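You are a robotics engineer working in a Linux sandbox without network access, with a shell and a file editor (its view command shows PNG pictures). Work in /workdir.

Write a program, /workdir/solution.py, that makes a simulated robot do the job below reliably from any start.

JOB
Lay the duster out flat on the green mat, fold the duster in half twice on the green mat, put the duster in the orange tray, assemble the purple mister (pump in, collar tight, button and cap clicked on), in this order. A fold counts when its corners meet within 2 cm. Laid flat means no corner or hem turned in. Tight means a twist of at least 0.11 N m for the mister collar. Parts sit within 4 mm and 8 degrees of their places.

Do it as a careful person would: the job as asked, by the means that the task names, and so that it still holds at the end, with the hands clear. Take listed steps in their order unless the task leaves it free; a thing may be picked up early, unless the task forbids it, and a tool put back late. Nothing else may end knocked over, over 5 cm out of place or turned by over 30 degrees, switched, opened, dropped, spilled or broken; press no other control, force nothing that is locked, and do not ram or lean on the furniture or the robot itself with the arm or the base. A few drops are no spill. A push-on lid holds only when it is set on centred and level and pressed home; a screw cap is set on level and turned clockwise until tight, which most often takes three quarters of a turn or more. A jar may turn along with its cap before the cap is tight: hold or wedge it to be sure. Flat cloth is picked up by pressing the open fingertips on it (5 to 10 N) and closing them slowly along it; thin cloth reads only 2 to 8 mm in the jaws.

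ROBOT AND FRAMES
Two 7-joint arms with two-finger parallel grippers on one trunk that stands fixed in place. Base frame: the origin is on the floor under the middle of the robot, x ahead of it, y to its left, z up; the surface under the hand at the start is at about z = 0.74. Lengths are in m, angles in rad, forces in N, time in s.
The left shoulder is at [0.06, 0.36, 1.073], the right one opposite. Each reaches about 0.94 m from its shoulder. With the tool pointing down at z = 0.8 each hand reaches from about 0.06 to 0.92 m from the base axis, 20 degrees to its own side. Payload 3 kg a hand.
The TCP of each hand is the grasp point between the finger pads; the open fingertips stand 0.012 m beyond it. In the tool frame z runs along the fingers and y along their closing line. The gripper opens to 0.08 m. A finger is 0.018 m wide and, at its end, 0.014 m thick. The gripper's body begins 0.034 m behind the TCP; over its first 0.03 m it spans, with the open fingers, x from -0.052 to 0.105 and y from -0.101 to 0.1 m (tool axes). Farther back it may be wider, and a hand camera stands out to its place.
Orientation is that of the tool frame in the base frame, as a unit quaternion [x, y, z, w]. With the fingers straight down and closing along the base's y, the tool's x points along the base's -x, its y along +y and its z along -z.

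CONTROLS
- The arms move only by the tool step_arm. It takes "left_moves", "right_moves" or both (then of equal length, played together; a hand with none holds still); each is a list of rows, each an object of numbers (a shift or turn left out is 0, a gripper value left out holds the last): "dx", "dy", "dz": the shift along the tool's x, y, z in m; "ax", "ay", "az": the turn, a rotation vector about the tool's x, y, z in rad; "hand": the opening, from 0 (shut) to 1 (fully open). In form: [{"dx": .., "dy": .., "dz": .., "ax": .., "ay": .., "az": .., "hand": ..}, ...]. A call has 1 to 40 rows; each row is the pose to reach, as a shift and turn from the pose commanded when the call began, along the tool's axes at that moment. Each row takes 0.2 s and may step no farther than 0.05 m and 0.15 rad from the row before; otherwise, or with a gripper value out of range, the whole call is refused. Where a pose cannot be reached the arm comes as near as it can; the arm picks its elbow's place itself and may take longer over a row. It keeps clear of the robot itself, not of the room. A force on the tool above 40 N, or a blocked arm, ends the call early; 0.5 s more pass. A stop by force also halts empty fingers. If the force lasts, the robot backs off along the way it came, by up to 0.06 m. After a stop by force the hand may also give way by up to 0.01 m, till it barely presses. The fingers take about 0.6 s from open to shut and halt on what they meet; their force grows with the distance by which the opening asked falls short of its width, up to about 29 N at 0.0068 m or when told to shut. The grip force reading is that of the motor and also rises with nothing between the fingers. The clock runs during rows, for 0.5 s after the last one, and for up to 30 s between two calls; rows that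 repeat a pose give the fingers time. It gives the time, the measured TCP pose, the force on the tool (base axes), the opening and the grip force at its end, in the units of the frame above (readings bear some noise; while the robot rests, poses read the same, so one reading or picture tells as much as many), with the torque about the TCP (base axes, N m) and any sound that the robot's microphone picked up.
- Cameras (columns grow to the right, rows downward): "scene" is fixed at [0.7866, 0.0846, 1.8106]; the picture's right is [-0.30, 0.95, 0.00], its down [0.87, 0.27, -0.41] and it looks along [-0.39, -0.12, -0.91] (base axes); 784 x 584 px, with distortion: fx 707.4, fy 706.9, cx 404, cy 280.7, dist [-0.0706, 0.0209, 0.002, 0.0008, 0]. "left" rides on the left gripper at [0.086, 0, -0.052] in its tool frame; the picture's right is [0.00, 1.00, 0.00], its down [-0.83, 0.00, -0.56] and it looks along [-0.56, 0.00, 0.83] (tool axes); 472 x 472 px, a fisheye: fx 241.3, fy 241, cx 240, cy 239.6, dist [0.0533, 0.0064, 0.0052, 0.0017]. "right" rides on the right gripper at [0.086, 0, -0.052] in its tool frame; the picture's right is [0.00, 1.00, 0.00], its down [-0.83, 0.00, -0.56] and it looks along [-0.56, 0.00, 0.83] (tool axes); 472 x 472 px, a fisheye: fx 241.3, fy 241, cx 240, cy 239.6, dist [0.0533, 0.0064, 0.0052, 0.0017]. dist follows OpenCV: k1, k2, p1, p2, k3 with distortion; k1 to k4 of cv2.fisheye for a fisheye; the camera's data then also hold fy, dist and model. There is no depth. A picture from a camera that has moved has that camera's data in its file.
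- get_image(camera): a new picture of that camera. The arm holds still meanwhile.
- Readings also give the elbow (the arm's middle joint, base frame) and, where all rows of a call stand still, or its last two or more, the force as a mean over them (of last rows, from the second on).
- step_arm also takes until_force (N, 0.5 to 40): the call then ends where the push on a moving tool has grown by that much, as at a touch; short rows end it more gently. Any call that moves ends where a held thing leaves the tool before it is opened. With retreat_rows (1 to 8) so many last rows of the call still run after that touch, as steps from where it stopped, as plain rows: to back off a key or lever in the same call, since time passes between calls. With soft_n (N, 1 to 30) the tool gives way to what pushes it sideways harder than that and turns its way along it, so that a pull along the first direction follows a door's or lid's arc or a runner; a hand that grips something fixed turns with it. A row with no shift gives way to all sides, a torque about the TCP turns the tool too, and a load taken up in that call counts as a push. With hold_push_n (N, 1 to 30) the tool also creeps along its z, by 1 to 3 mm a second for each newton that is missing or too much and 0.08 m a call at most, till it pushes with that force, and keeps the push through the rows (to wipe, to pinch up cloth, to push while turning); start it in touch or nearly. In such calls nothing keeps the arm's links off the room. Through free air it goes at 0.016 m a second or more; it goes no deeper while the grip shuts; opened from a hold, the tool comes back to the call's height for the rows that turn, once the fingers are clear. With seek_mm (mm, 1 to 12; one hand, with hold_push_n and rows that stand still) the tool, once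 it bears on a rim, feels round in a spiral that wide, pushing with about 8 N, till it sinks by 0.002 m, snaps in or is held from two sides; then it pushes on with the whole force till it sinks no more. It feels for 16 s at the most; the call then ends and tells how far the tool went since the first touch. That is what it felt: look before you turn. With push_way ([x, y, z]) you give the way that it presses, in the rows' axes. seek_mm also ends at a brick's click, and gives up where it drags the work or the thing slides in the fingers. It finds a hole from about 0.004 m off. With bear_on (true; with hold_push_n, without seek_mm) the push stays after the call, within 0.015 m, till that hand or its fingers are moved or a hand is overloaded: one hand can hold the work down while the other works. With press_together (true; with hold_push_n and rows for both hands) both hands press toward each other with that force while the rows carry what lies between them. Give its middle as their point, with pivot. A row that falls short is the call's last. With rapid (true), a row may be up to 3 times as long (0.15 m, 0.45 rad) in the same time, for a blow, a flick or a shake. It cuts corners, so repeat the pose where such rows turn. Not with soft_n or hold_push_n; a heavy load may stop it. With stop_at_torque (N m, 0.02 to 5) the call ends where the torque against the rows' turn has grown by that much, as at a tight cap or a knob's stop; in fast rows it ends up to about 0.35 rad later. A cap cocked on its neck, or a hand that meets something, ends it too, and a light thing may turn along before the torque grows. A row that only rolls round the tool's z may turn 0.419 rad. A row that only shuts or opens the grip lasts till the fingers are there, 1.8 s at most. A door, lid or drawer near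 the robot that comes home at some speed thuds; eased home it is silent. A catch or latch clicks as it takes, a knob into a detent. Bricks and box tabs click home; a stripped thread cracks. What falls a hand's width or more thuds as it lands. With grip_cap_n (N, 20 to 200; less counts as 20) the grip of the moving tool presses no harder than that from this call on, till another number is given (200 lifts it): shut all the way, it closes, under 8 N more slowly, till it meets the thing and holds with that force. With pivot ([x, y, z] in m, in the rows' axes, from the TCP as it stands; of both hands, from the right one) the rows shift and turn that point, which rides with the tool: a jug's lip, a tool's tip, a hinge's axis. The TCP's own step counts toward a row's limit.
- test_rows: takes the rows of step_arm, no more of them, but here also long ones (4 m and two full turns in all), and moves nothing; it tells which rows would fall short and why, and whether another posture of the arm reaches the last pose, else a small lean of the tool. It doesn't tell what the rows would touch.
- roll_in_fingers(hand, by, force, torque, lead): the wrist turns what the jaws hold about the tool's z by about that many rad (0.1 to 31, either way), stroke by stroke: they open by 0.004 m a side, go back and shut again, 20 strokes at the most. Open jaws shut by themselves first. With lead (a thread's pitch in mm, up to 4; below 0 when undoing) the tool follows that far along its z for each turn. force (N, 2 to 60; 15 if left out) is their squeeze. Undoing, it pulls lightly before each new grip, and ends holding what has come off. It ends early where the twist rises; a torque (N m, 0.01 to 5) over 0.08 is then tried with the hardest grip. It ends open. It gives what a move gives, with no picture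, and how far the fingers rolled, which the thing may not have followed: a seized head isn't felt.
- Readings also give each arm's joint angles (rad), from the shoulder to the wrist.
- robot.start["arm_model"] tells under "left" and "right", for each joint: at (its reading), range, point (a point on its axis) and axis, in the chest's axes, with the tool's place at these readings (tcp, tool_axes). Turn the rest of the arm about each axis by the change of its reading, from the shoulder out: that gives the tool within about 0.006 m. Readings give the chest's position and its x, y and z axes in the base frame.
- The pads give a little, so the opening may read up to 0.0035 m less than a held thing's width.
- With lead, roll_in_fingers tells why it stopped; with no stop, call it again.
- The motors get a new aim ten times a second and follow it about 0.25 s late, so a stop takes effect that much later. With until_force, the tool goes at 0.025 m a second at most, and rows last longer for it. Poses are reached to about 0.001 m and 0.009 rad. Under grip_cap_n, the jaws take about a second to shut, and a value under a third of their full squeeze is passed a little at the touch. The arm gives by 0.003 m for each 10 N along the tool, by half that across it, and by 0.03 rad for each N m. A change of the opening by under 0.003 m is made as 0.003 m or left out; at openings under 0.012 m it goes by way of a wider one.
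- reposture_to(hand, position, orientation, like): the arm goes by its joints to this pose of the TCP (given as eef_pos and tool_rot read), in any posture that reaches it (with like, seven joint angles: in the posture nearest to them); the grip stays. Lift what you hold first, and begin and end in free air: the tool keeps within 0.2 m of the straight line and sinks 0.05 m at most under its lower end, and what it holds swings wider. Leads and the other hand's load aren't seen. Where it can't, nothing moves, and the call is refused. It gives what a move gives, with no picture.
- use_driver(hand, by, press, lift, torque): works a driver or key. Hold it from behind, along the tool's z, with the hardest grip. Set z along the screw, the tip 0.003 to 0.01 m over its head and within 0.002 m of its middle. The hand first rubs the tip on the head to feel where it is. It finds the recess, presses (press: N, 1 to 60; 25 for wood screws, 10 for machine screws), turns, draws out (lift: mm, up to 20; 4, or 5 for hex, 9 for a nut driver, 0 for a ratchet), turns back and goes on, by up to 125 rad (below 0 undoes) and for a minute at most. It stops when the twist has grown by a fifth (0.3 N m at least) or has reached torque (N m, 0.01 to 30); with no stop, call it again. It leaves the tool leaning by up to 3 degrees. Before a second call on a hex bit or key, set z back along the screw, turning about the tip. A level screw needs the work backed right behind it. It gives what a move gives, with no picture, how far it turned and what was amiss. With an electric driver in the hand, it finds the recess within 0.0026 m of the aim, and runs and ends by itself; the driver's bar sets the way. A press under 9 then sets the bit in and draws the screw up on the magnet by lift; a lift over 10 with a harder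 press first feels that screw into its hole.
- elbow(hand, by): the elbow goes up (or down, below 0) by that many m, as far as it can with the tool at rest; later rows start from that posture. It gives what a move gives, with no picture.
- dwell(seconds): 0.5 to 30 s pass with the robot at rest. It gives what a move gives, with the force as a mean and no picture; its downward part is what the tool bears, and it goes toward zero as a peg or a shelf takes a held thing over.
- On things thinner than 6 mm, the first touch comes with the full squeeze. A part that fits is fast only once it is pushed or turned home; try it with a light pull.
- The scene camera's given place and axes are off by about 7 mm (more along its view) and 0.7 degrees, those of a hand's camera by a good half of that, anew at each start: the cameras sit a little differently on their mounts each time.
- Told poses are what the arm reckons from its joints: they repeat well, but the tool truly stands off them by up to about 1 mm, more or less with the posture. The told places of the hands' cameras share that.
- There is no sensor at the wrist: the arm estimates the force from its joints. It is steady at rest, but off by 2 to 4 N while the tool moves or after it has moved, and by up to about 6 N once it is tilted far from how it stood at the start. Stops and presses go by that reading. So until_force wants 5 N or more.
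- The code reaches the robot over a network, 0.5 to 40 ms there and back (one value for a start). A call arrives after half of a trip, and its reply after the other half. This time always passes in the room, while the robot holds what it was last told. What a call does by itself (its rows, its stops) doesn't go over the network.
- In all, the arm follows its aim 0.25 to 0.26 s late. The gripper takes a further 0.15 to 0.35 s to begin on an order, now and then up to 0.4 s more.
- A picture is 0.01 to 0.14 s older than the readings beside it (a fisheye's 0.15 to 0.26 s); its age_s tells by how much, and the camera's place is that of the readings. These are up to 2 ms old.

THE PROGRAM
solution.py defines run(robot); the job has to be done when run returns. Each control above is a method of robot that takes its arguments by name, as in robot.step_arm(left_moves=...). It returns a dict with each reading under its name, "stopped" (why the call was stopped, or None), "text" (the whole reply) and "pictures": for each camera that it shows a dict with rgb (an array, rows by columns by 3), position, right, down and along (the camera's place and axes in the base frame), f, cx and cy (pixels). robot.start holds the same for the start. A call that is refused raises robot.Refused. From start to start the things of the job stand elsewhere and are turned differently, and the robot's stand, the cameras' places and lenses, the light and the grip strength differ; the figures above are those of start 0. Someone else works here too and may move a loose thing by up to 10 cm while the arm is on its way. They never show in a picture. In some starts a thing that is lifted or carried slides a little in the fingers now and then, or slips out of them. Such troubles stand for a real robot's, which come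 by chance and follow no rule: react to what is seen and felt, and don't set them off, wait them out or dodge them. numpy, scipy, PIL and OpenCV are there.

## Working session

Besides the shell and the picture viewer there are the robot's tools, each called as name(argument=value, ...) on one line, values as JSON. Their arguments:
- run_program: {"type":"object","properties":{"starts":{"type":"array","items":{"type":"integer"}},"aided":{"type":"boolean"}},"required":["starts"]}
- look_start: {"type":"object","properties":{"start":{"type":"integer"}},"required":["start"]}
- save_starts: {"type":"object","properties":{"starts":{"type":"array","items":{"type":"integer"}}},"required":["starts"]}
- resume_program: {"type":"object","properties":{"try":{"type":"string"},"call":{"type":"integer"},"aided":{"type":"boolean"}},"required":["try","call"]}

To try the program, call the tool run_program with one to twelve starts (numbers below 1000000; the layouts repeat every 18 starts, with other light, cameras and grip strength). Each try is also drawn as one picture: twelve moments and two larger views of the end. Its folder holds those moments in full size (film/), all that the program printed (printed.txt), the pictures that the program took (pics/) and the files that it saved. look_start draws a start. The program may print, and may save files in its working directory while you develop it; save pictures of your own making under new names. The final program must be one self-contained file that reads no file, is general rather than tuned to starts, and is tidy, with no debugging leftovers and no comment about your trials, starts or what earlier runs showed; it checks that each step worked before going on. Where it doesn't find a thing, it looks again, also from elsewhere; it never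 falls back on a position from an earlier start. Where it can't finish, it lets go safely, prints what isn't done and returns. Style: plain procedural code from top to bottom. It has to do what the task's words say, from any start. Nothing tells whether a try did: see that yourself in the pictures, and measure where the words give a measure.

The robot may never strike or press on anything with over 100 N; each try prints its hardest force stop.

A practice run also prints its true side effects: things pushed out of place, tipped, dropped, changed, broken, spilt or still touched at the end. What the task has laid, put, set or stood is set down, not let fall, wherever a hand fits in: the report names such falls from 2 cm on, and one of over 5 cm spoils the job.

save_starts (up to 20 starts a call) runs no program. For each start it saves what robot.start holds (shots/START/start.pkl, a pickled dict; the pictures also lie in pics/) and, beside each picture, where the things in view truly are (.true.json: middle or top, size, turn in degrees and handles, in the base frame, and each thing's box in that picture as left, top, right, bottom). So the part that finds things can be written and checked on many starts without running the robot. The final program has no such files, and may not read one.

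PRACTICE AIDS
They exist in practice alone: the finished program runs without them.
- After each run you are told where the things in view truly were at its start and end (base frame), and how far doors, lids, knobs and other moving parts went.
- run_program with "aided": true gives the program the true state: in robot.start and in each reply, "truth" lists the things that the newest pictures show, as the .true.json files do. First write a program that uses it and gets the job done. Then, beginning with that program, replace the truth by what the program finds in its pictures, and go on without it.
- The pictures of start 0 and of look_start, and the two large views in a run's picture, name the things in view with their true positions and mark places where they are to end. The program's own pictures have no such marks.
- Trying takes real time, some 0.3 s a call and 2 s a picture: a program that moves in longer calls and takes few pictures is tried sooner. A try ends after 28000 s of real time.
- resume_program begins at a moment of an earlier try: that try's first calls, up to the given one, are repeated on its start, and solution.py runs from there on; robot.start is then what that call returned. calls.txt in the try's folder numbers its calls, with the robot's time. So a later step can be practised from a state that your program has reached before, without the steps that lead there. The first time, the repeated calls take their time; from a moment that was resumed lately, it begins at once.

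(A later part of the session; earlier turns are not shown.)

```bash
cd /workdir; wc -l src/*.py; cat src/50_cloth_move.py
```

```text
   233 src/10_motion.py
    31 src/15_hand.py
   127 src/20_camera.py
   109 src/30_mat.py
   124 src/40_cloth_see.py
   668 src/50_cloth_move.py
   239 src/60_mister_see.py
   481 src/70_mister_move.py
    34 src/80_run.py
  2046 total
# ---------------------------------------------------------------- handling the duster

DUSTER = 0.30                   # its side
WIDE = 0.056                    # the opening for a pinch that can be smoothed out again
HEM_INSET, END_INSET = 0.042, 0.02
FLAP = 0.045                    # so much of a pinched hem hangs below the fingertips
TOUCH = MAT_TOP + TIP + 0.002   # the TCP's height with the fingertips on one layer
LIGHT = (0.002, 0.0, -0.002, -0.003)
FIRM = (-0.002, -0.003, -0.0035)
CLUTTER = 0.803                 # beside the mat the hands stay above this height


def at_mat(x, y):
    mat = now["mat"]
    return mat[:2] + x * heading(mat[2]) + y * heading(mat[2] + np.pi / 2)


def is_clear(q):
    """Whether the hand's body keeps off the bottle and above what stands beside the mat."""
    points = body_points(q)
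    beside = np.abs((points[:, :2] - now["mat"][:2]) @ heading(now["mat"][2] + np.pi / 2)) > now["mat"][3] + 0.006
    near = np.linalg.norm(points[:, :2] - now["bottle"][:2], axis=1) < 0.036
    least = np.select([near, beside & (off_tray(points) < 0.035), beside], [0.885, TRAY_RIM + 0.007, CLUTTER])
    return (points[:, 2] > least).all()


def reachable(hand, q):
    """The pose, leaning as far as the arm needs, and raised so that the hand's body clears the mat."""
    q = leaned_to_reach(hand, q)
    return shifted(q, [0, 0, max(0.0, MAT_TOP + 0.012 - body_points(q)[:, 2].min())])


def pinch_pose(hand, xy, yaws, pitches=(0.1, 0.0, 0.22, -0.12, -0.25)):
    """The first pose with one of these yaws and pitches in which the hand can pinch at xy; None if there is none."""
    for yaw in yaws:
        for pitch in pitches:
            q = unwound(hand, pose(xy, TOUCH + 0.007 * max(0.0, abs(pitch) - 0.1), yaw, pitch))
            if can_reach(hand, q) and is_clear(q):
                return q
    return None


def corner_pose(hand, tip, along, inward):
    """The pose on a corner with the fingers closing across its hem; along leads from the tip along that hem."""
    return pinch_pose(hand, tip + END_INSET * along + HEM_INSET * inward, bearing(along) + np.array([0.0, 0.12, -0.12, 0.24, -0.24]))


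def stroke_pose(hand, xy, by, yaw):
    """The pose that sets shut fingertips on xy, leaning as far as the arm needs to draw them this far; None if there is none."""
    ways = [(turn, pitch) for turn in np.arange(-2.2, 2.3, 0.2) for pitch in (0.0, 0.1, 0.25, 0.45)]
    for turn, pitch in sorted(ways, key=lambda way: abs(way[0]) + 2 * abs(way[1] - 0.1)):
        ends = [leaned_to_reach(hand, pose(spot, TOUCH, yaw + turn, pitch)) for spot in (xy, xy + by)]
        q = unwound(hand, max(ends, key=lambda q: np.linalg.norm(q[4:])))
        tips = finger_points(q, 0.0)
        low = tips[:, 2].min() + 0.003 * max(0.0, np.linalg.norm(q[4:]) - 0.1)
        q = shifted(q, np.r_[xy - tips[tips[:, 2] < low + 0.002, :2].mean(0), MAT_TOP + 0.001 - low])
        if all(can_reach(hand, one) and is_clear(one) for one in (q, shifted(q, by / 2), shifted(q, by))) and body_points(q)[:, 2].min() > MAT_TOP + 0.012:
            return q
    return None


def holding(hands, least=0.0011):
    return all(least < opening(hand) < 0.02 for hand in hands)


def press_along(poses, step, widths=None):
    """Fingertips on cloth meet brief jolts; the move is taken up again after them."""
    for _ in range(3):
        if not follow({hand: [q] for hand, q in poses.items()}, step, 0.14, widths, rest=1):
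            break


def close_on(poses, heights, width, least=0.0017):
    """Press the open fingertips on the cloth and close them, at each of these heights in turn till all hands have cloth."""
    empty = list(poses)
    for number, height in enumerate(heights):
        if number:
            set_jaws(dict.fromkeys(empty, width))
        for _ in range(4):
            if max(map(opening, empty)) > 0.014:
                press_along({hand: shifted(poses[hand], [0, 0, height]) for hand in empty if opening(hand) > 0.014}, 0.005)
            if not set_jaws(dict.fromkeys(empty, 0.0))["stopped"]:
                break
        log("PINCH", height, [(hand, float(tool(hand)[2].round(4)), opening(hand), now[hand + "_force"][2]) for hand in empty])  #dev
        empty = [hand for hand in poses if not holding([hand], least)]
        if not empty:
            break
    return holding(poses)


def pinch(poses, heights=FIRM, width=WIDE):
    if any(q is None for q in poses.values()):
        log("MISS no pinch pose", poses)  #dev
        return False
    if travel({hand: shifted(q, [0, 0, 0.04]) for hand, q in poses.items()}, widths=dict.fromkeys(poses, width), rest=1):
        return False
    follow({hand: [shifted(q, [0, 0, 0.012])] for hand, q in poses.items()}, 0.03, 0.14)
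    return close_on(poses, heights, width)


def lift(hands, by=0.08):
    return follow({hand: [leaned_to_reach(hand, shifted(tool(hand), [0, 0, by]))] for hand in hands}, 0.04, 0.14)


def let_go(hands, width=0.04):
    """Open and rise. Shutting and opening once more frees cloth that clings to a pad."""
    set_jaws(dict.fromkeys(hands, width))
    lift(hands)
    set_jaws(dict.fromkeys(hands, 0.0))
    set_jaws(dict.fromkeys(hands, width))


def look_at_duster():
    travel({"right": parking("right")})
    return cloth_view(look_from("left", view_pose("left", now["mat"][:2], 1.14, 0.0, 0.4)))


def hanging_shape(shots, top):
    """The points under the hand at which all the pictures show the duster."""
    line = np.arange(-0.15, 0.15, 0.004)
    points = np.stack(np.meshgrid(top[0] + line, top[1] + line, top[2] - np.arange(0.1, 0.42, 0.004), indexing="ij"), -1)
    votes, empty = 0, False
    for shot in shots:
        woven = grown(closed(dye(shot["rgb"], shot["camera"])[2], 13), 1)
        pixels = project(shot, points)
        seen, hit = in_sight(shot, pixels), sample(woven.astype(np.uint8), pixels) > 0
        votes, empty = votes + (seen & hit), empty | (seen & ~hit)
    labels, count = ndimage.label((votes >= 2) & ~empty, np.ones((3, 3, 3)))
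    sizes = np.bincount(labels.ravel())[1:]
    return points[labels == 1 + np.argmax(sizes)] if count and sizes.max() > 300 else None


def take_any_edge(view, attempt):
    """The left hand pinches the outline: of a heap anywhere, else a little way from a corner."""
    depth = ndimage.distance_transform_edt(view["mask"]) * view["cell"]
    places = cell_places(view)
    middle, ring = places[view["mask"]].mean(0), places[np.abs(depth - min(0.026, 0.8 * depth.max())) < 0.001]
    spots = [tip["at"] + 0.105 * tip[way] for tip in cloth_tips(view) if is_corner(tip) for way in ("ahead", "behind")]
    way = heading((2.2, 1.0, 3.3, 0.2)[attempt % 4])
    spread = cloth_area(view) > 0.4 * DUSTER ** 2
    costs = np.linalg.norm(ring - max(spots, key=lambda spot: spot @ way), axis=1) if spread and spots else -ring @ way
    for spot in ring[np.argsort(costs - on_mat(ring, 0.015))[::40]]:
        q = pinch_pose("left", spot, bearing(middle - spot) + np.add.outer([0.0, 0.3, -0.3, 0.7, -0.7, 1.2, -1.2], [0.0, np.pi]).ravel())
        if q is not None:
            return pinch({"left": q}, *((FIRM, 0.045) if spread and attempt else (LIGHT, 0.034)))
    return False


def take_lowest_corner():
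    """The left hand hangs the duster up and the right one takes its lowest point, which is a corner."""
    top = leaned_to_reach("left", pose(at_mat(-0.05, 0.0), 1.36, -1.2))
    move("left", shifted(tool("left"), [0, 0, 0.12]), unwound("left", top), step=0.06)
    if not holding(["left"]):
        return False
    shots = []
    for yaw in (0.6, 2.1, 1.35):
        swing("right", view_pose("right", top[:2], top[2] - 0.23, yaw, -0.75, 0.28))
        set_jaws({"right": FULL_OPEN})
        shots.append(picture("right"))
    shape = hanging_shape(shots, top)
    if shape is None or not holding(["left"]):
        return False
    lowest = shape[:, 2].min()
    tip = shape[shape[:, 2] < lowest + 0.003]
    tip = tip[np.argmin(np.linalg.norm(tip - tip.mean(0), axis=1))]
    grip = shape[(np.abs(shape[:, 2] - lowest - 0.022) < 0.005) & (np.linalg.norm(shape - tip, axis=1) < 0.045)].mean(0)
    log("HANG", top[:3], "lowest", shape[shape[:, 2] < lowest + 0.003].mean(0), "grip", grip, truth("duster"))  #dev
    goal = pose(grip[:2], grip[2], 1.7, -1.3)
    swing("right", shifted(goal, -0.11 * axes(goal)[:, 2] - 0.01 * UP))
    creep("right", shifted(goal, -0.02 * axes(goal)[:, 2] - 0.01 * UP), goal, rest=1)
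    set_jaws({"right": 0.0})
    log("TAKEN", opening("left"), opening("right"), truth("duster"))  #dev
    return holding(HANDS)


def held_pair(middle, way, z, span, pitch=0.1):
    """The two hands' poses, side by side and facing this way, with their cameras outward."""
    return {hand: reachable(hand, pose(middle + SIDE[hand] * span / 2 * heading(way + np.pi / 2), z, way - SIDE[hand] * np.pi / 2, pitch))
            for hand in HANDS}


def move_pair(steps, *limits, hands=HANDS, **options):
    return follow({hand: [unwound(hand, step[hand]) for step in steps] for hand in hands}, *limits, **options)


def hands_apart():
    return float(np.linalg.norm(tool("left")[:3] - tool("right")[:3]))


def laying_arc(start, end, high, low):
    """Places and heights along which hanging cloth is drawn onto a top, its lower end first and always a little taut."""
    return [(start + (end - start) * share, low + (high - low) * (1 - share ** 1.5)) for share in np.linspace(0.0, 1.0, 12)]


def hang_up(there):
    """Both hands lift the duster clear of the mat and bring it to these poses. Tells whether they still hold it."""
    here, there = {hand: tool(hand) for hand in HANDS}, {hand: unwound(hand, there[hand]) for hand in HANDS}
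    lines = [(poses["left"] - poses["right"])[:2] for poses in (here, there)]
    ready = []
    for share in np.linspace(0.1, 1.0, 6):
        between = {hand: here[hand] + share * (there[hand] - here[hand]) for hand in HANDS}
        middle = (between["left"] + between["right"])[:2] / 2
        span = np.linalg.norm(lines, axis=1) @ [1 - share, share]
        half = span / 2 * heading(bearing(lines[0]) + share * wrap(bearing(lines[1]) - bearing(lines[0])))
        ready.append({hand: reachable(hand, np.r_[middle + SIDE[hand] * half, there[hand][2] + 0.05, between[hand][3:]]) for hand in HANDS})
    stop = move_pair(ready + [there], 0.05, 0.2, rest=2)
    log("READY", stop, opening("left"), opening("right"), truth("duster"))  #dev
    return not stop and holding(HANDS)


def pull_taut(most):
    """The hands move apart till the cloth pulls. Returns the span at which it is just slack."""
    half = (tool("left") - tool("right"))[:3] * max(0.0, most / hands_apart() - 1) / 2
    before = hands_apart()  #dev
    follow({hand: [shifted(tool(hand), SIDE[hand] * half)] for hand in HANDS}, 0.003, 0.14, until_force=5)
    log("TAUT", round(before, 4), round(hands_apart(), 4), now["left_force"], now["right_force"], opening("left"), opening("right"))  #dev
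    return hands_apart() - 0.005


def lay_down(arc):
    """Both hands follow the arc. Tells whether they still hold the duster."""
    stop = move_pair(arc, 0.045, 0.14)
    log("LAID", stop, opening("left"), opening("right"), now["left_force"], now["right_force"], truth("duster"))  #dev
    if now.get("peek"): picture("left"); picture("right")  #dev
    return not stop and holding(HANDS)


def put_hem_down(hands, forward):
    """The hem hangs from the pinch as a flap; drawing back on the way down lays it out ahead."""
    steps = ((0.003, 0.017), (0.02, 0.027), (0.04, 0.037))
    follow({hand: [shifted(tool(hand), np.r_[-back * forward, -down]) for back, down in steps] for hand in hands}, 0.012, 0.14)
    let_go(hands, 0.03)


def tug(corners):
    """Shut fingertips press on the very corners and draw them along the mat; corners gives each hand's pose and shift."""
    poses = {hand: q for hand, (q, _) in corners.items()}
    set_jaws(dict.fromkeys(poses, 0.0))
    if travel({hand: shifted(q, [0, 0, 0.03]) for hand, q in poses.items()}, 0.9):
        return
    follow({hand: [shifted(q, [0, 0, 0.01])] for hand, q in poses.items()}, 0.03, 0.14)
    press_along({hand: shifted(q, [0, 0, -0.001]) for hand, q in poses.items()}, 0.005)
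    press_along({hand: shifted(q, np.r_[by, -0.001]) for hand, (q, by) in corners.items()}, 0.01)
    log("TUGGED", {h: c[1].round(3) for h, c in corners.items()}, [now[h + "_force"] for h in corners], truth("duster"))  #dev
    lift(list(poses))


def corner_strokes(view, drawn):
    """The hem that was drawn this way is slack. Its corners are to be drawn to their places. Once they are there, the corners of
    the smooth hem are to be drawn away from it, so that it trails and unrolls. Returns each hand's pose and shift, or None."""
    edges = cloth_edges(view, 4)
    if len(edges) < 4:
        return None
    number = int(np.argmax([np.cos(edge["inward"] - drawn) for edge in edges]))
    smooth, _, slack, _ = edges[number:] + edges[:number]
    if min(edge["length"] for edge in edges) < DUSTER - 0.1 or abs(smooth["length"] - DUSTER) > 0.016 or not all(map(is_corner, smooth["tips"])):
        return None
    out, middle = heading(smooth["inward"]), (smooth["tips"][0]["at"] + smooth["tips"][1]["at"]) / 2
    asides = [heading(smooth["inward"] + side * np.pi / 2) for side in (-1, 1)]
    needs = [middle + DUSTER * out + DUSTER / 2 * aside - tip["at"] for tip, aside in zip(slack["tips"], asides)]
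    tips, shifts = slack["tips"], [need + 0.004 * (out + aside) for need, aside in zip(needs, asides)]
    amiss = max(max(need @ out, need @ aside, 0.5 * np.linalg.norm(need)) for need, aside in zip(needs, asides))
    room = at_mat(-0.18 * np.cos(drawn), 0.01) - middle
    if amiss < 0.018 and -room @ out > 0.02:
        room = np.clip(room, [-0.06, -0.015], [0.06, 0.015])
        tips, shifts, out = smooth["tips"][::-1], [room + 0.003 * aside for aside in asides], -out
    elif amiss < 0.008:
        return None
    hands = ["left" if aside[1] > 0 else "right" for aside in asides]
    strokes = {hand: (stroke_pose(hand, tip["end"] - 0.009 * aside - 0.011 * out, by, bearing(-aside)), by)
               for hand, tip, aside, by in zip(hands, tips, asides, shifts)}
    log("STROKES", "tug" if tips is slack["tips"] else "drag", round(amiss, 3), {h: (None if q is None else q.round(2), by.round(3)) for h, (q, by) in strokes.items()})  #dev
    return strokes if len(strokes) == 2 and all(q is not None for q, _ in strokes.values()) else None


def give_up_grips():
    """Lower whatever the hands hold onto the middle of the mat, and let go."""
    set_jaws({hand: 0.0 if opening(hand) < 0.02 else opening(hand) for hand in HANDS}, 3)
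    hand = "left" if holding(["left"]) else "right"
    other = "left" if hand == "right" else "right"
< truncated lines 292-418 >
... span, way = MAT_TOP + TIP + DUSTER / 2 - 0.014, hands_apart() - 0.004, LENGTHWISE + np.pi / 2
    if move_pair([held_pair((left + right) / 2, bearing(across) - np.pi / 2, hang + 0.025, span)], 0.04, 0.14):
        return give_up_grips()
    span = pull_taut(span + 0.024) + 0.003
    end = at_mat(np.clip(0.58 - now["mat"][0], -0.022, 0.025), -0.02) + (DUSTER / 4 - 0.022) * heading(way)
    arc = [held_pair(place, way, z, span) for place, z in laying_arc(end - 0.165 * heading(way), end, hang, TOUCH + 0.006)]
    if not hang_up(arc[0]) or not lay_down(arc[1:]):
        return give_up_grips()
    return let_go(HANDS, 0.03)


def pin_and_set(poses, inward, width):
    """The jaws go slowly to this width, while the finger that lies this way keeps its place. The poses are those for shut jaws."""
    for _ in range(5):
        rows = {}
        for hand, q in poses.items():
            widths = np.linspace(opening(hand), width, 13)[[*range(13), 12]]
            rows[hand + "_moves"] = [row_to(tool(hand), shifted(q, -was / 2 * inward), aim) for was, aim in zip(widths, widths[1:])]
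        if not order("step_arm", **rows)["stopped"]:
            return


def scoop(poses, inward):
    """A pinch takes only the layer that it touches. So one fingertip pins all layers, and the other, on the mat, pushes their edges in."""
    press_along({hand: np.r_[tool(hand)[:2], q[2:]] for hand, q in poses.items()}, 0.005)
    press_along({hand: shifted(q, -opening(hand) / 2 * inward) for hand, q in poses.items()}, 0.005)
    if now.get("peek"): picture("right"); log("DOWN", now["npic"], [(now[h + "_force"], now[h + "_torque"]) for h in poses], truth("duster"))  #dev
    pin_and_set(poses, inward, 0.013)
    if now.get("peek"): picture("right"); log("TENT", now["npic"], [(now[h + "_force"], opening(h)) for h in poses], truth("duster"))  #dev
    return close_on({hand: shifted(q, -0.004 * inward) for hand, q in poses.items()}, [0.0], WIDE)


def held_end(place, z, way, span):
    """The right hand's pose at this place and the left one's beside it, both facing this way. The left one leans away to have room."""
    poses = {"right": pose(place, z, way + np.pi / 2, -0.06), "left": pose(place + span * heading(way + np.pi / 2), z + 0.002, way - np.pi / 2, -0.46)}
    for lean in np.arange(0.04, 0.4, 0.02):
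        leaned = {hand: unwound(hand, shifted(q, np.r_[0, 0, 0, 0, lean * heading(way - np.pi / 2)])) for hand, q in poses.items()}
        if all(stretch(hand, q) < 0.695 for hand, q in leaned.items()):
            break
    return leaned


def is_halved(view):
    """Whether the duster lies lengthwise as an oblong of two layers whose corners meet."""
    edges = sorted(cloth_edges(view, 4), key=lambda edge: np.cos(edge["inward"] - LENGTHWISE))
    if len(edges) < 4 or np.cos(edges[-1]["inward"] - LENGTHWISE) < 0.95 or not all(is_corner(edge["tips"][0]) for edge in edges):
        return False
    return (all(abs(edge["length"] - DUSTER / 2) < 0.009 for edge in (edges[0], edges[-1]))
            and all(abs(edge["length"] - DUSTER) < 0.017 for edge in edges[1:3]))


def lay_end_over(start, corner, way, span):
    """The hands carry the end from this start over to the far corner, aiming anew on the way, and stroke its edge out there."""
    line = corner - (SCOOP + 0.008) * heading(way) + 0.012 * heading(way + np.pi / 2) - start
    lay_down([held_end(start + share * line, TOUCH + up, way, span) for share, up in ((0.02, 0.03), (0.12, 0.07), (0.3, 0.098), (0.5, 0.105), (0.65, 0.1))])
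    view = cloth_view(picture("right"))
    seen = view and outer_corner(view, corner, way - np.pi / 4)
    if seen and np.linalg.norm(seen[0] - corner) < 0.04:
        corner, way = seen[0], seen[1] + np.pi / 4
    ahead = heading(way)
    line = corner - (SCOOP + 0.008) * ahead + 0.012 * heading(way + np.pi / 2) - start
    arc = [held_end(start + share * line, TOUCH + up, way, span) for share, up in ((0.78, 0.082), (0.9, 0.055), (0.98, 0.025), (1.0, 0.009))]
    lay_down(arc)
    pin_and_set(arc[-1], -ahead, 0.04)
    if now.get("peek"): picture("right"); log("OPEN", now["npic"], now["right_force"], *gaps(way))  #dev
    move_pair([held_end(start + line + by * ahead, TOUCH + up, way, span) for by, up in ((0.04, 0.011), (0.06, 0.008), (0.066, 0.008))], 0.01, 0.14)
    if now.get("peek"): picture("right"); log("SWEPT", now["npic"], now["right_force"], *gaps(way))  #dev


def fold_again(view):
    """The hands take the near end, both layers of it, and lay it over onto the far end."""
    edges = sorted(cloth_edges(view, 4), key=lambda edge: np.cos(edge["inward"] - LENGTHWISE))
    way, span = edges[-1]["inward"], edges[-1]["length"] - 0.026
    ahead, aside = heading(way), heading(way + np.pi / 2)
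    start = edges[-1]["tips"][1]["at"] + SCOOP * ahead + 0.014 * aside
    poses = held_end(start, TOUCH - 0.001, way, span)
    above = {hand: shifted(q, np.r_[-(WIDE / 2 + (hand == "right") * 0.008) * ahead, 0.08]) for hand, q in poses.items()}
    stop = travel({"left": shifted(above["left"], 0.1 * aside), "right": above["right"]}, widths=dict.fromkeys(HANDS, WIDE), rest=1)
    stop = stop or creep("left", above["left"]) or move_pair([{hand: shifted(q, [0, 0, -0.068]) for hand, q in above.items()}], 0.03, 0.14)
    if not stop and scoop(poses, ahead):
        if now.get("peek"): picture("right"); log("NECK", now["npic"], *gaps(way))  #dev
        lay_end_over(start, edges[0]["tips"][0]["at"], way, span)
    elif not stop:
        pin_and_set(poses, ahead, WIDE)
    follow({"left": [shifted(tool("left"), [0, 0, 0.04]), shifted(tool("left"), np.r_[0.13 * heading(way + 2.0), 0.1])],
            "right": [shifted(tool("right"), [0, 0, 0.04]), shifted(tool("right"), [0, 0, 0.1])]}, 0.04, 0.14)


def open_corner(view):
    """The corner of the twice folded duster at which its own four corners are to meet: its place, the way that it points, how far
    the corners lie apart and how far the upper half ends short. The top layer's stripes and the outline's size tell that."""
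    rim, outward = cloth_rim(view), LENGTHWISE - np.pi / 4
    found = outer_corner(view, rim.mean(0) + 0.1 * heading(outward), outward)
    if found is None:
        return None
    gaps, shorts = [], []
    for turn, side, gain in ((-0.75 * np.pi, 0.1555, 2.4), (0.75 * np.pi, 0.1575, 1.2)):
        even, start = stripes(view, found[0], found[1] + turn)
        start, excess = (start + 0.005) % STRIPES - 0.005, np.ptp(rim @ heading(found[1] + turn)) - side
        gaps.append(max(1.3 * start, gain * abs(excess)) if even > 0.3 else np.inf)
        shorts.append(min(start - 0.002, 2 * excess))
        log("MEET", now.get("npic"), round(even, 2), round(start * 1000), round(1000 * (excess + side), 1), round(1000 * gaps[-1], 1))  #dev
    square = abs(cloth_area(view) / DUSTER ** 2 - 0.275) < 0.03
    return {"at": found[0], "way": found[1], "gap": np.hypot(*gaps) if square else np.inf, "short": shorts[0] if square else 0.0}


def stroke_upper_half(corner):
    """The left hand's open fingertips draw the upper half on by what it lacks."""
    ahead, aside = heading(corner["way"] + np.pi / 4), heading(corner["way"] + 0.75 * np.pi)
    q = pinch_pose("left", corner["at"] - (corner["short"] + 0.028) * ahead + 0.06 * aside, [bearing(ahead)], (-0.1, -0.25, -0.35))
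    if q is not None and not travel({"left": shifted(q, [0, 0, 0.035])}, widths={"left": FULL_OPEN}, rest=1):
        creep("left", shifted(q, [0, 0, 0.015]))
        press_along({"left": q}, 0.005)
        press_along({"left": shifted(q, (corner["short"] + 0.004) * ahead)}, 0.005)
        log("STROKED", round(corner["short"], 4), now["left_force"], truth("duster"))  #dev
        lift(["left"])


# ---------------------------------------------------------------- the tray

TRAY_SIDE, TRAY_RIM, TRAY_FLOOR = 0.21, 0.775, 0.744


def look_for_tray():
    """Measures the tray's middle and turn. Returns the picture that shows it, or None."""
    spots = [now["tray"][0]] if "tray" in now else []
    spots += [at_mat(0.12, -0.3), at_mat(0.0, -0.5), at_mat(0.15, -0.55), at_mat(0.1, 0.0)]
    for _ in range(6):
        if not spots:
            break
        spot = spots.pop(0)
        shot = look_from("right", view_pose("right", spot, 1.15, 0.0, 0.28, 0.07))
        view = top_view(shot, spot, 0.4, TRAY_RIM, 0.002)
        red, blue, _ = tints(view["rgb"])
        orange = (red > 0.28) & (blue < -0.55) & view["seen"]
        for patch in patches(opened(ndimage.binary_fill_holes(opened(orange, 1)), 4), 1000)[:1]:
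            box = to_world(view, cv2.boxPoints(cv2.minAreaRect(outline(patch))))
            log("TRAYBOX", now["npic"], box.mean(0), np.linalg.norm(box - np.roll(box, 1, 0), axis=1), truth("duster tray"))  #dev
            if np.abs(np.linalg.norm(box - np.roll(box, 1, 0), axis=1) - TRAY_SIDE).max() < 0.014:
                now["tray"] = box.mean(0), wrap(4 * bearing(box[1] - box[0])) / 4
                return shot
            spots.insert(0, box.mean(0))
    return None


def off_tray(points):
    """How far outside the tray's rim these points lie."""
    middle, turn = now["tray"]
    return np.maximum(*(np.abs((points[..., :2] - middle) @ heading(turn + side)) for side in (0.0, np.pi / 2))) - TRAY_SIDE / 2


def over_tray(place, z, yaw):
    """The right hand's pose, with the hand's body clear of the rim and of what stands beside the tray."""
    q = unwound("right", leaned_to_reach("right", pose(place, z, yaw)))
    points = body_points(q)
    outside = off_tray(points)
    least = np.select([on_mat(points), outside > 0.015, outside > -0.02], [MAT_TOP + 0.012, CLUTTER - 0.005, TRAY_RIM + 0.008], TRAY_FLOOR + 0.02)
    return shifted(q, [0, 0, max(0.0, (least - points[:, 2]).max())])


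def draw_into_tray(corner):
    """Hung from one hand, the folded duster would collapse. So the right fingertips stand on the mat on both sides of its four corners,
    squeeze them together, and draw them low over the tray's rim and on to the tray's far corner."""
    middle, turn = now["tray"]
    for pitch in (0.0, -0.06, -0.12):
        q = unwound("right", pose(corner["at"] - 0.028 * heading(corner["way"]), TOUCH, corner["way"] + np.pi, pitch))
        if stretch("right", q) < 0.7:
            break
    if not pinch({"right": q}, FIRM, FULL_OPEN):
        return let_go(["right"], FULL_OPEN)
    if now.get("peek"): picture("right"); log("TNECK", now["npic"], opening("right"), *gaps(corner["way"]))  #dev
    steps = [over_tray(q[:2] + 0.004 * heading(corner["way"]), TOUCH + 0.012, q[3])]
    for x, y, z, way in ((-0.008, 0.143, 0.797, -1.45), (-0.006, 0.084, 0.797, -1.5), (-0.005, 0.058, 0.77, -1.5), (-0.003, -0.005, 0.765, -1.4),
                         (0.016, -0.046, 0.765, -1.15), (0.058, -0.058, 0.765, -0.85), (0.058, -0.058, 0.761, -0.85)):
        steps.append(over_tray(middle + x * heading(turn) + y * heading(turn + np.pi / 2), z, turn + way + np.pi))
    if now.get("peek"): creep("right", *steps[:4], step=0.02); picture("right"); creep("right", steps[4], step=0.02); picture("right"); steps = steps[5:]  #dev
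    if creep("right", *steps, step=0.02) and off_tray(tool("right")) > -0.02:
        return give_up_grips()
    if now.get("peek"): picture("right"); log("DRAWN", now["npic"], opening("right"), *gaps(turn))  #dev
    return let_go(["right"], 0.05)


def lies_folded_in_tray(view):
    """Whether the duster lies within the rim as one smooth patch of about a quarter of its size."""
    rim = cloth_rim(view)
    hull = cv2.contourArea(cv2.convexHull(rim.astype(np.float32)))
    log("INTRAY", off_tray(rim).max().round(3), round(cloth_area(view) / DUSTER ** 2, 3), round(cloth_area(view) / hull, 3))  #dev
    return off_tray(rim).max() < 0.002 and 0.19 < cloth_area(view) / DUSTER ** 2 < 0.3 and cloth_area(view) > 0.92 * hull


def look_into_tray():
    """The view of the duster in or by the tray, or None."""
    make_way_for("right")
    shot = look_for_tray()
    return shot and cloth_view(shot, now["tray"][0], TRAY_FLOOR + 0.004)


def take_out_of_tray():
    view = look_into_tray()
    if view is not None:
        places = cell_places(view)
        depth = ndimage.distance_transform_edt(view["mask"]) * (off_tray(places) < -0.04)
        if depth.any():
            pinch({"right": over_tray(places.reshape(-1, 2)[np.argmax(depth)], TOUCH + 0.001, now["tray"][1])}, LIGHT, 0.034)
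            give_up_grips()


def find_duster():
    """A view of the duster on or near the mat; out of the tray it is fetched back. None if it isn't to be found."""
    view = look_at_duster()
    if view is None or on_mat(cell_places(view)[view["mask"]]).mean() < 0.35:
        take_out_of_tray()
        view = look_at_duster()
    for spot in (at_mat(0.2, 0.0), at_mat(0.0, 0.3), at_mat(0.0, -0.2)):
        view = view or cloth_view(look_from("left", view_pose("left", spot, 1.14, 0.0, 0.4)), spot)
    show(view)  #dev
    return view


def fold_twice(view):
    """Begins with this view of the flat duster. Returns the last view, and the folded duster's open corner or None."""
    fold_once(view)
    view = find_duster()
    log("RESULT fold1", now["npic"], "call", now["calls"], view and is_halved(view), pair_gaps())  #dev
    for _ in range(2):
        if view is not None and is_halved(view):
            fold_again(view)
            view = find_duster()
            log("RESULT fold2", now["npic"], "call", now["calls"], *gaps(LENGTHWISE))  #dev
    corner = view and open_corner(view)
    for _ in range(2):
        if corner and corner["short"] > 0.005 and corner["gap"] > 0.013:
            stroke_upper_half(corner)
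            view = find_duster()
            corner = view and open_corner(view)
            log("RESULT even", now["npic"], "call", now["calls"], *gaps(LENGTHWISE))  #dev
    return view, corner


def put_duster_away():
    """Lay the duster flat, fold it twice and put it in the tray. What fails is begun again. Returns what isn't done, or None."""
    view, problem = find_duster(), None
    for _ in range(8):
        view = lay_flat(view)
        if view is None:
            return "the duster is not laid flat"
        log("RESULT flat", now["npic"], "call", now["calls"], "t", now["time"], truth("duster") and truth("duster")["lies_open"])  #dev
        view, corner = fold_twice(view)
        problem = "the duster is not folded"
        for _ in range(2):
            if corner and corner["gap"] < 0.019:
                make_way_for("right")
                if look_for_tray() is None:
                    return "the tray is not to be found"
                draw_into_tray(corner)
                view, problem = look_into_tray(), "the duster does not lie folded in the tray"
                log("RESULT tray", now["npic"], "call", now["calls"], *gaps(now["tray"][1]))  #dev
                if view and lies_folded_in_tray(view):
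                    return None
                view = find_duster()
                corner = view and open_corner(view)
    return problem
```

```bash
cd /workdir; cat src/10_motion.py src/80_run.py; cat dev/e50.py; cat dev/build.py
```

```text
import cv2
import numpy as np
from scipy import ndimage
from scipy.optimize import least_squares
from scipy.spatial.transform import Rotation

cv2.setNumThreads(1)

TABLE = 0.74
TIP = 0.012                     # the fingertips stand this far beyond the TCP
FULL_OPEN = 0.08
HANDS = ("left", "right")
SIDE = {"left": 1.0, "right": -1.0}
SHOULDER = {"left": np.array([0.06, 0.36, 1.073]), "right": np.array([0.06, -0.36, 1.073])}
DOWN = np.diag([-1.0, 1.0, -1.0])
UP = np.array([0.0, 0.0, 1.0])

now = {}                        # the robot, its latest readings and what has been measured so far


# ---------------------------------------------------------------- poses
# A pose is [x, y, z, yaw, lean_x, lean_y]: the tool points down, is turned by yaw about the vertical
# (its camera then lies toward yaw + pi) and is leaned by a level rotation vector.

def unit(v):
    v = np.asarray(v, float)
    return v / (np.linalg.norm(v) + 1e-12)


def heading(angle):
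    return np.array([np.cos(angle), np.sin(angle)])


def bearing(v):
    return float(np.arctan2(v[1], v[0]))


def wrap(angle):
    return (angle + np.pi) % (2 * np.pi) - np.pi


def turned(vector):
    return Rotation.from_rotvec(vector).as_matrix()


def pose(xy, z, yaw, pitch=0.0, roll=0.0):
    """A positive pitch raises the hand's camera."""
    lean = pitch * heading(yaw + np.pi / 2) - roll * heading(yaw)
    return np.array([xy[0], xy[1], z, yaw, lean[0], lean[1]])


def shifted(q, by):
    return q + np.r_[by, np.zeros(6 - len(by))]


def axes(q):
    return turned([q[4], q[5], 0.0]) @ turned([0.0, 0.0, q[3]]) @ DOWN


def middle_yaw(hand, q):
    """The yaw at which the last joint is in the middle of its range."""
    wrist = q[:3] - 0.207 * axes(q)[:, 2]
    return bearing(wrist - SHOULDER[hand]) - SIDE[hand] * 0.9


def unwound(hand, q):
    """The same pose with the yaw counted so that the wrist can turn to it."""
    middle = middle_yaw(hand, q)
    return np.r_[q[:3], middle + wrap(q[3] - middle), q[4:]]


def pose_of(hand, point, matrix):
    swing = np.cross(-UP, matrix[:, 2])
    lean = unit(swing) * np.arctan2(np.linalg.norm(swing), -matrix[2, 2])
    upright = turned(-lean) @ matrix @ DOWN
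    return unwound(hand, np.r_[point, bearing(upright[:, 0]), lean[:2]])


def tool(hand):
    return pose_of(hand, np.array(now[hand + "_eef_pos"]), Rotation.from_quat(now[hand + "_tool_rot"]).as_matrix())


def stretch(hand, q):
    """The distance from the shoulder to the wrist."""
    along = axes(q)[:, 2]
    back = SHOULDER[hand] - (q[:3] - 0.207 * along)
    return float(np.linalg.norm(back - 0.088 * unit(back - along * (back @ along))))


def can_reach(hand, q):
    return 0.24 < stretch(hand, q) < 0.705 and abs(wrap(q[3] - middle_yaw(hand, q))) < 2.35


def leaned_to_reach(hand, q):
    """The pose, with the fingers leaning outward as far as the arm needs to get there."""
    out = unit((q[:3] - SHOULDER[hand])[:2])
    for lean in np.arange(0.0, 1.1, 0.02):
        trial = shifted(q, [0, 0, 0, 0, lean * out[1], -lean * out[0]])
        if stretch(hand, trial) < 0.69:
            break
    return trial


def arm_frames(hand, joints):
    """A point on each joint's axis, these axes, and the tool's place and axes."""
    model = now["arm_model"][hand]
    matrix, shift = np.array(now["chest axes"], float).T, np.array(now["chest position"], float)
    points, spins = np.array(model["point"]), np.array(model["axis"])
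    steps = turned(spins * (joints - model["at"])[:, None])
    for i, step in enumerate(steps):
        point = points[i].copy()
        points[i], spins[i] = shift + matrix @ point, matrix @ spins[i]
        shift, matrix = shift + matrix @ (point - step @ point), matrix @ step
    return points, spins, shift + matrix @ model["tcp"], matrix @ np.array(model["tool_axes"]).T


def posture(hand, q):
    """Joint angles for the pose, with the elbow up and no joint near its end; None if there are none."""
    low, high = np.array(now["arm_model"][hand]["range"]).T
    joints = np.array([0.5, 0.1, 0.0, 2.0, 0.0, 1.05, -0.4])
    start = pose_of(hand, *arm_frames(hand, joints)[2:])
    for share in np.r_[np.linspace(0.07, 1.0, 14), np.ones(26)]:
        aim = start + (unwound(hand, q) - start) * share
        points, spins, place, matrix = arm_frames(hand, joints)
        error = np.r_[aim[:3] - place, Rotation.from_matrix(axes(aim) @ matrix.T).as_rotvec()]
        jacobian = np.r_[np.cross(spins, place - points).T, spins.T]
        inverse = jacobian.T @ np.linalg.inv(jacobian @ jacobian.T + 2e-4 * np.eye(6))
        spare = np.linalg.svd(jacobian)[2][-1]
        pull = -0.5 * ((2 * joints - low - high) / (high - low)) ** 9 - 0.3 * joints * [0, 0, 1, 0, 0, 0, 0]
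        change = inverse @ error + spare * (spare @ pull)
        joints = np.clip(joints + change / max(1.0, 2 * np.abs(change).max()), low + 0.04, high - 0.04)
    return joints if np.linalg.norm(error[:3]) < 0.002 and np.linalg.norm(error[3:]) < 0.01 else None


# ---------------------------------------------------------------- moving

def order(control, **arguments):
    started = time.time()  #dev
    reply = getattr(now["robot"], control)(**arguments)
    now.update({name: value for name, value in reply.items() if name != "pictures"})
    log_call(control, arguments, reply, started)  #dev
    return reply


def opening(hand):
    return now[hand + "_gripper_width"]


def row_to(start, goal, width=None):
    back = axes(start).T
    change = np.r_[back @ (goal[:3] - start[:3]), Rotation.from_matrix(back @ axes(goal)).as_rotvec()]
    row = dict(zip(("dx", "dy", "dz", "ax", "ay", "az"), map(float, change)))
    if width is not None:
        row["hand"] = float(np.clip(width / FULL_OPEN, 0.0, 1.0))
    return row


def follow(paths, step=0.08, turn=0.3, widths=None, rest=0, **options):
    """Move the hands together through their lists of poses. Returns why they were stopped, or None."""
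    widths = widths or {}
    last = {hand: tool(hand) for hand in paths}
    track = []
    for goals in zip(*paths.values()):
        goals = dict(zip(paths, goals))
        count = max(max(np.linalg.norm((goals[h] - last[h])[:3]) / step, np.linalg.norm((goals[h] - last[h])[3:]) / turn)
                    for h in paths)
        count = max(1, int(np.ceil(count - 0.02)))
        track += [{h: last[h] + (goals[h] - last[h]) * (i + 1) / count for h in paths} for i in range(count)]
        last = goals
    track += [last] * rest
    if step > 0.048 or turn > 0.145:
        options["rapid"] = True
    while track:
        start = {hand: tool(hand) for hand in paths}
        count = 1
        while count < min(40, len(track)) and all(np.linalg.norm((track[count][h] - start[h])[3:]) < 3.0 for h in paths):
            count += 1
        rows = {h + "_moves": [row_to(start[h], goals[h], widths.get(h)) for goals in track[:count]] for h in paths}
        aim, track = track[count - 1], track[count:]
        if order("step_arm", **rows, **options)["stopped"]:
            return now["stopped"]
        if any(np.linalg.norm(gap[:3]) > 0.02 or np.linalg.norm(gap[3:]) > 0.1 for gap in (tool(h) - aim[h] for h in paths)):
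            return "out of reach"
    return None


def move(hand, *goals, width=None, **options):
    return follow({hand: list(goals)}, widths={hand: width}, **options)


def creep(hand, *goals, step=0.03, **options):
    return move(hand, *goals, step=step, turn=0.14, **options)


def set_jaws(widths, rows=1, **options):
    moves = {hand + "_moves": [{"hand": float(np.clip(width / FULL_OPEN, 0.0, 1.0))}] * rows for hand, width in widths.items()}
    return order("step_arm", **moves, **options)


def swing(hand, q):
    """Go to a pose through free air, and into a good posture for it."""
    joints = posture(hand, q)
    try:
        if joints is not None:
            return order("reposture_to", hand=hand, position=q[:3].tolist(), like=joints.tolist(),
                         orientation=Rotation.from_matrix(axes(q)).as_quat().tolist())["stopped"]
    except now["robot"].Refused as error:
        log("REFUSED", hand, q.round(3), joints.round(2), error)  #dev
        pass
    log("NO POSTURE", hand, q.round(3), joints)  #dev
    return move(hand, unwound(hand, q))


def raised(hand, q, height):
    return leaned_to_reach(hand, np.r_[q[:2], height, q[3:]]) if q[2] < height - 0.005 else q


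def travel(goals, height=0.98, widths=None, **options):
    """Up to a safe height, across, and down to the goals."""
    far = {hand: q for hand, q in sorted(goals.items()) if np.abs((unwound(hand, q) - tool(hand)) * [10, 10, 0, 1, 1, 1]).max() > 0.1}
    low = {hand: [raised(hand, tool(hand), height)] for hand in far if tool(hand)[2] < height - 0.005}
    stop = follow(low) if low else None
    if all(tool(hand)[2] > min(0.9, height - 0.01) for hand in low):
        stop = None
    for hand, goal in far.items():
        stop = stop or swing(hand, raised(hand, goal, height))
    return stop or follow({hand: [unwound(hand, goal)] for hand, goal in goals.items()}, widths=widths, **options)


def parking(hand):
    return pose([0.40, SIDE[hand] * 0.42 + now.get("mat", [0.0, 0.1])[1]], 1.08, 0.0)


# ---------------------------------------------------------------- the job

def do_job(start):
    """Returns what isn't done, or None."""
    if not find_mat(start):
        return "the green mat is not to be found"
    make_way_for("right")
    if look_for_tray() is None:
        return "the orange tray is not to be found"
    now["bottle"] = look_for_bottle()
    if now["bottle"] is None:
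        return "the mister's bottle is not to be found"
    return put_duster_away() or assemble_mister()


def clear_hands():
    """Set down whatever is still held, and park both arms."""
    for hand in HANDS:
        if now[hand + "_finger_force"] > 8 and has_something(hand):
            creep(hand, np.r_[tool(hand)[:2], TOUCH + 0.005, tool(hand)[3:]], until_force=6)
            let_go([hand], min(FULL_OPEN, opening(hand) + 0.02))
    for hand in HANDS:
        travel({hand: parking(hand)})


def run(robot):
    now.clear()
    now.update({name: value for name, value in robot.start.items() if name != "pictures"}, robot=robot)
    try:
        problem = do_job(robot.start)
    except robot.Refused as refusal:
        problem = "a move was refused: " + str(refusal)
    clear_hands()
    print("The job is done." if problem is None else "Not done: " + problem + ".")
import traceback
def run(robot):
    begin(robot); k=start_number(); t0=time.time(); now['until']=t0+2400; now['peek']=1
    now['iron']=(0,1.0,8.0)[k%3]
    find_mat(robot.start); make_way_for('right'); look_for_tray(); now['bottle']=look_for_bottle()
    try: log('RESULT duster',put_duster_away(),'call',now['calls'],'t',now['time'],round(time.time()-t0))
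    except Exception: log('RESULT ERROR',traceback.format_exc())
    try: log('RESULT mister',assemble_mister(),'call',now['calls'],'t',now['time'],round(time.time()-t0))
    except Exception: log('RESULT ERROR',traceback.format_exc())
    clear_hands()
import sys, glob, re
final = '--final' in sys.argv
extra = [a for a in sys.argv[1:] if not a.startswith('--')]
s = ''.join(open(f).read() for f in sorted(glob.glob('/workdir/src/*.py')))
if final:
    s = ''.join(l for l in s.splitlines(True) if not l.rstrip().endswith('#dev'))
else:
    s = open('/workdir/dev/devhead.py').read() + s + ''.join(open(f).read() for f in extra)
s = s.rstrip() + '\n'
compile(s, 'solution.py', 'exec')
open('/workdir/solution.py', 'w').write(s)
print('built', len(s.splitlines()), 'lines')
```

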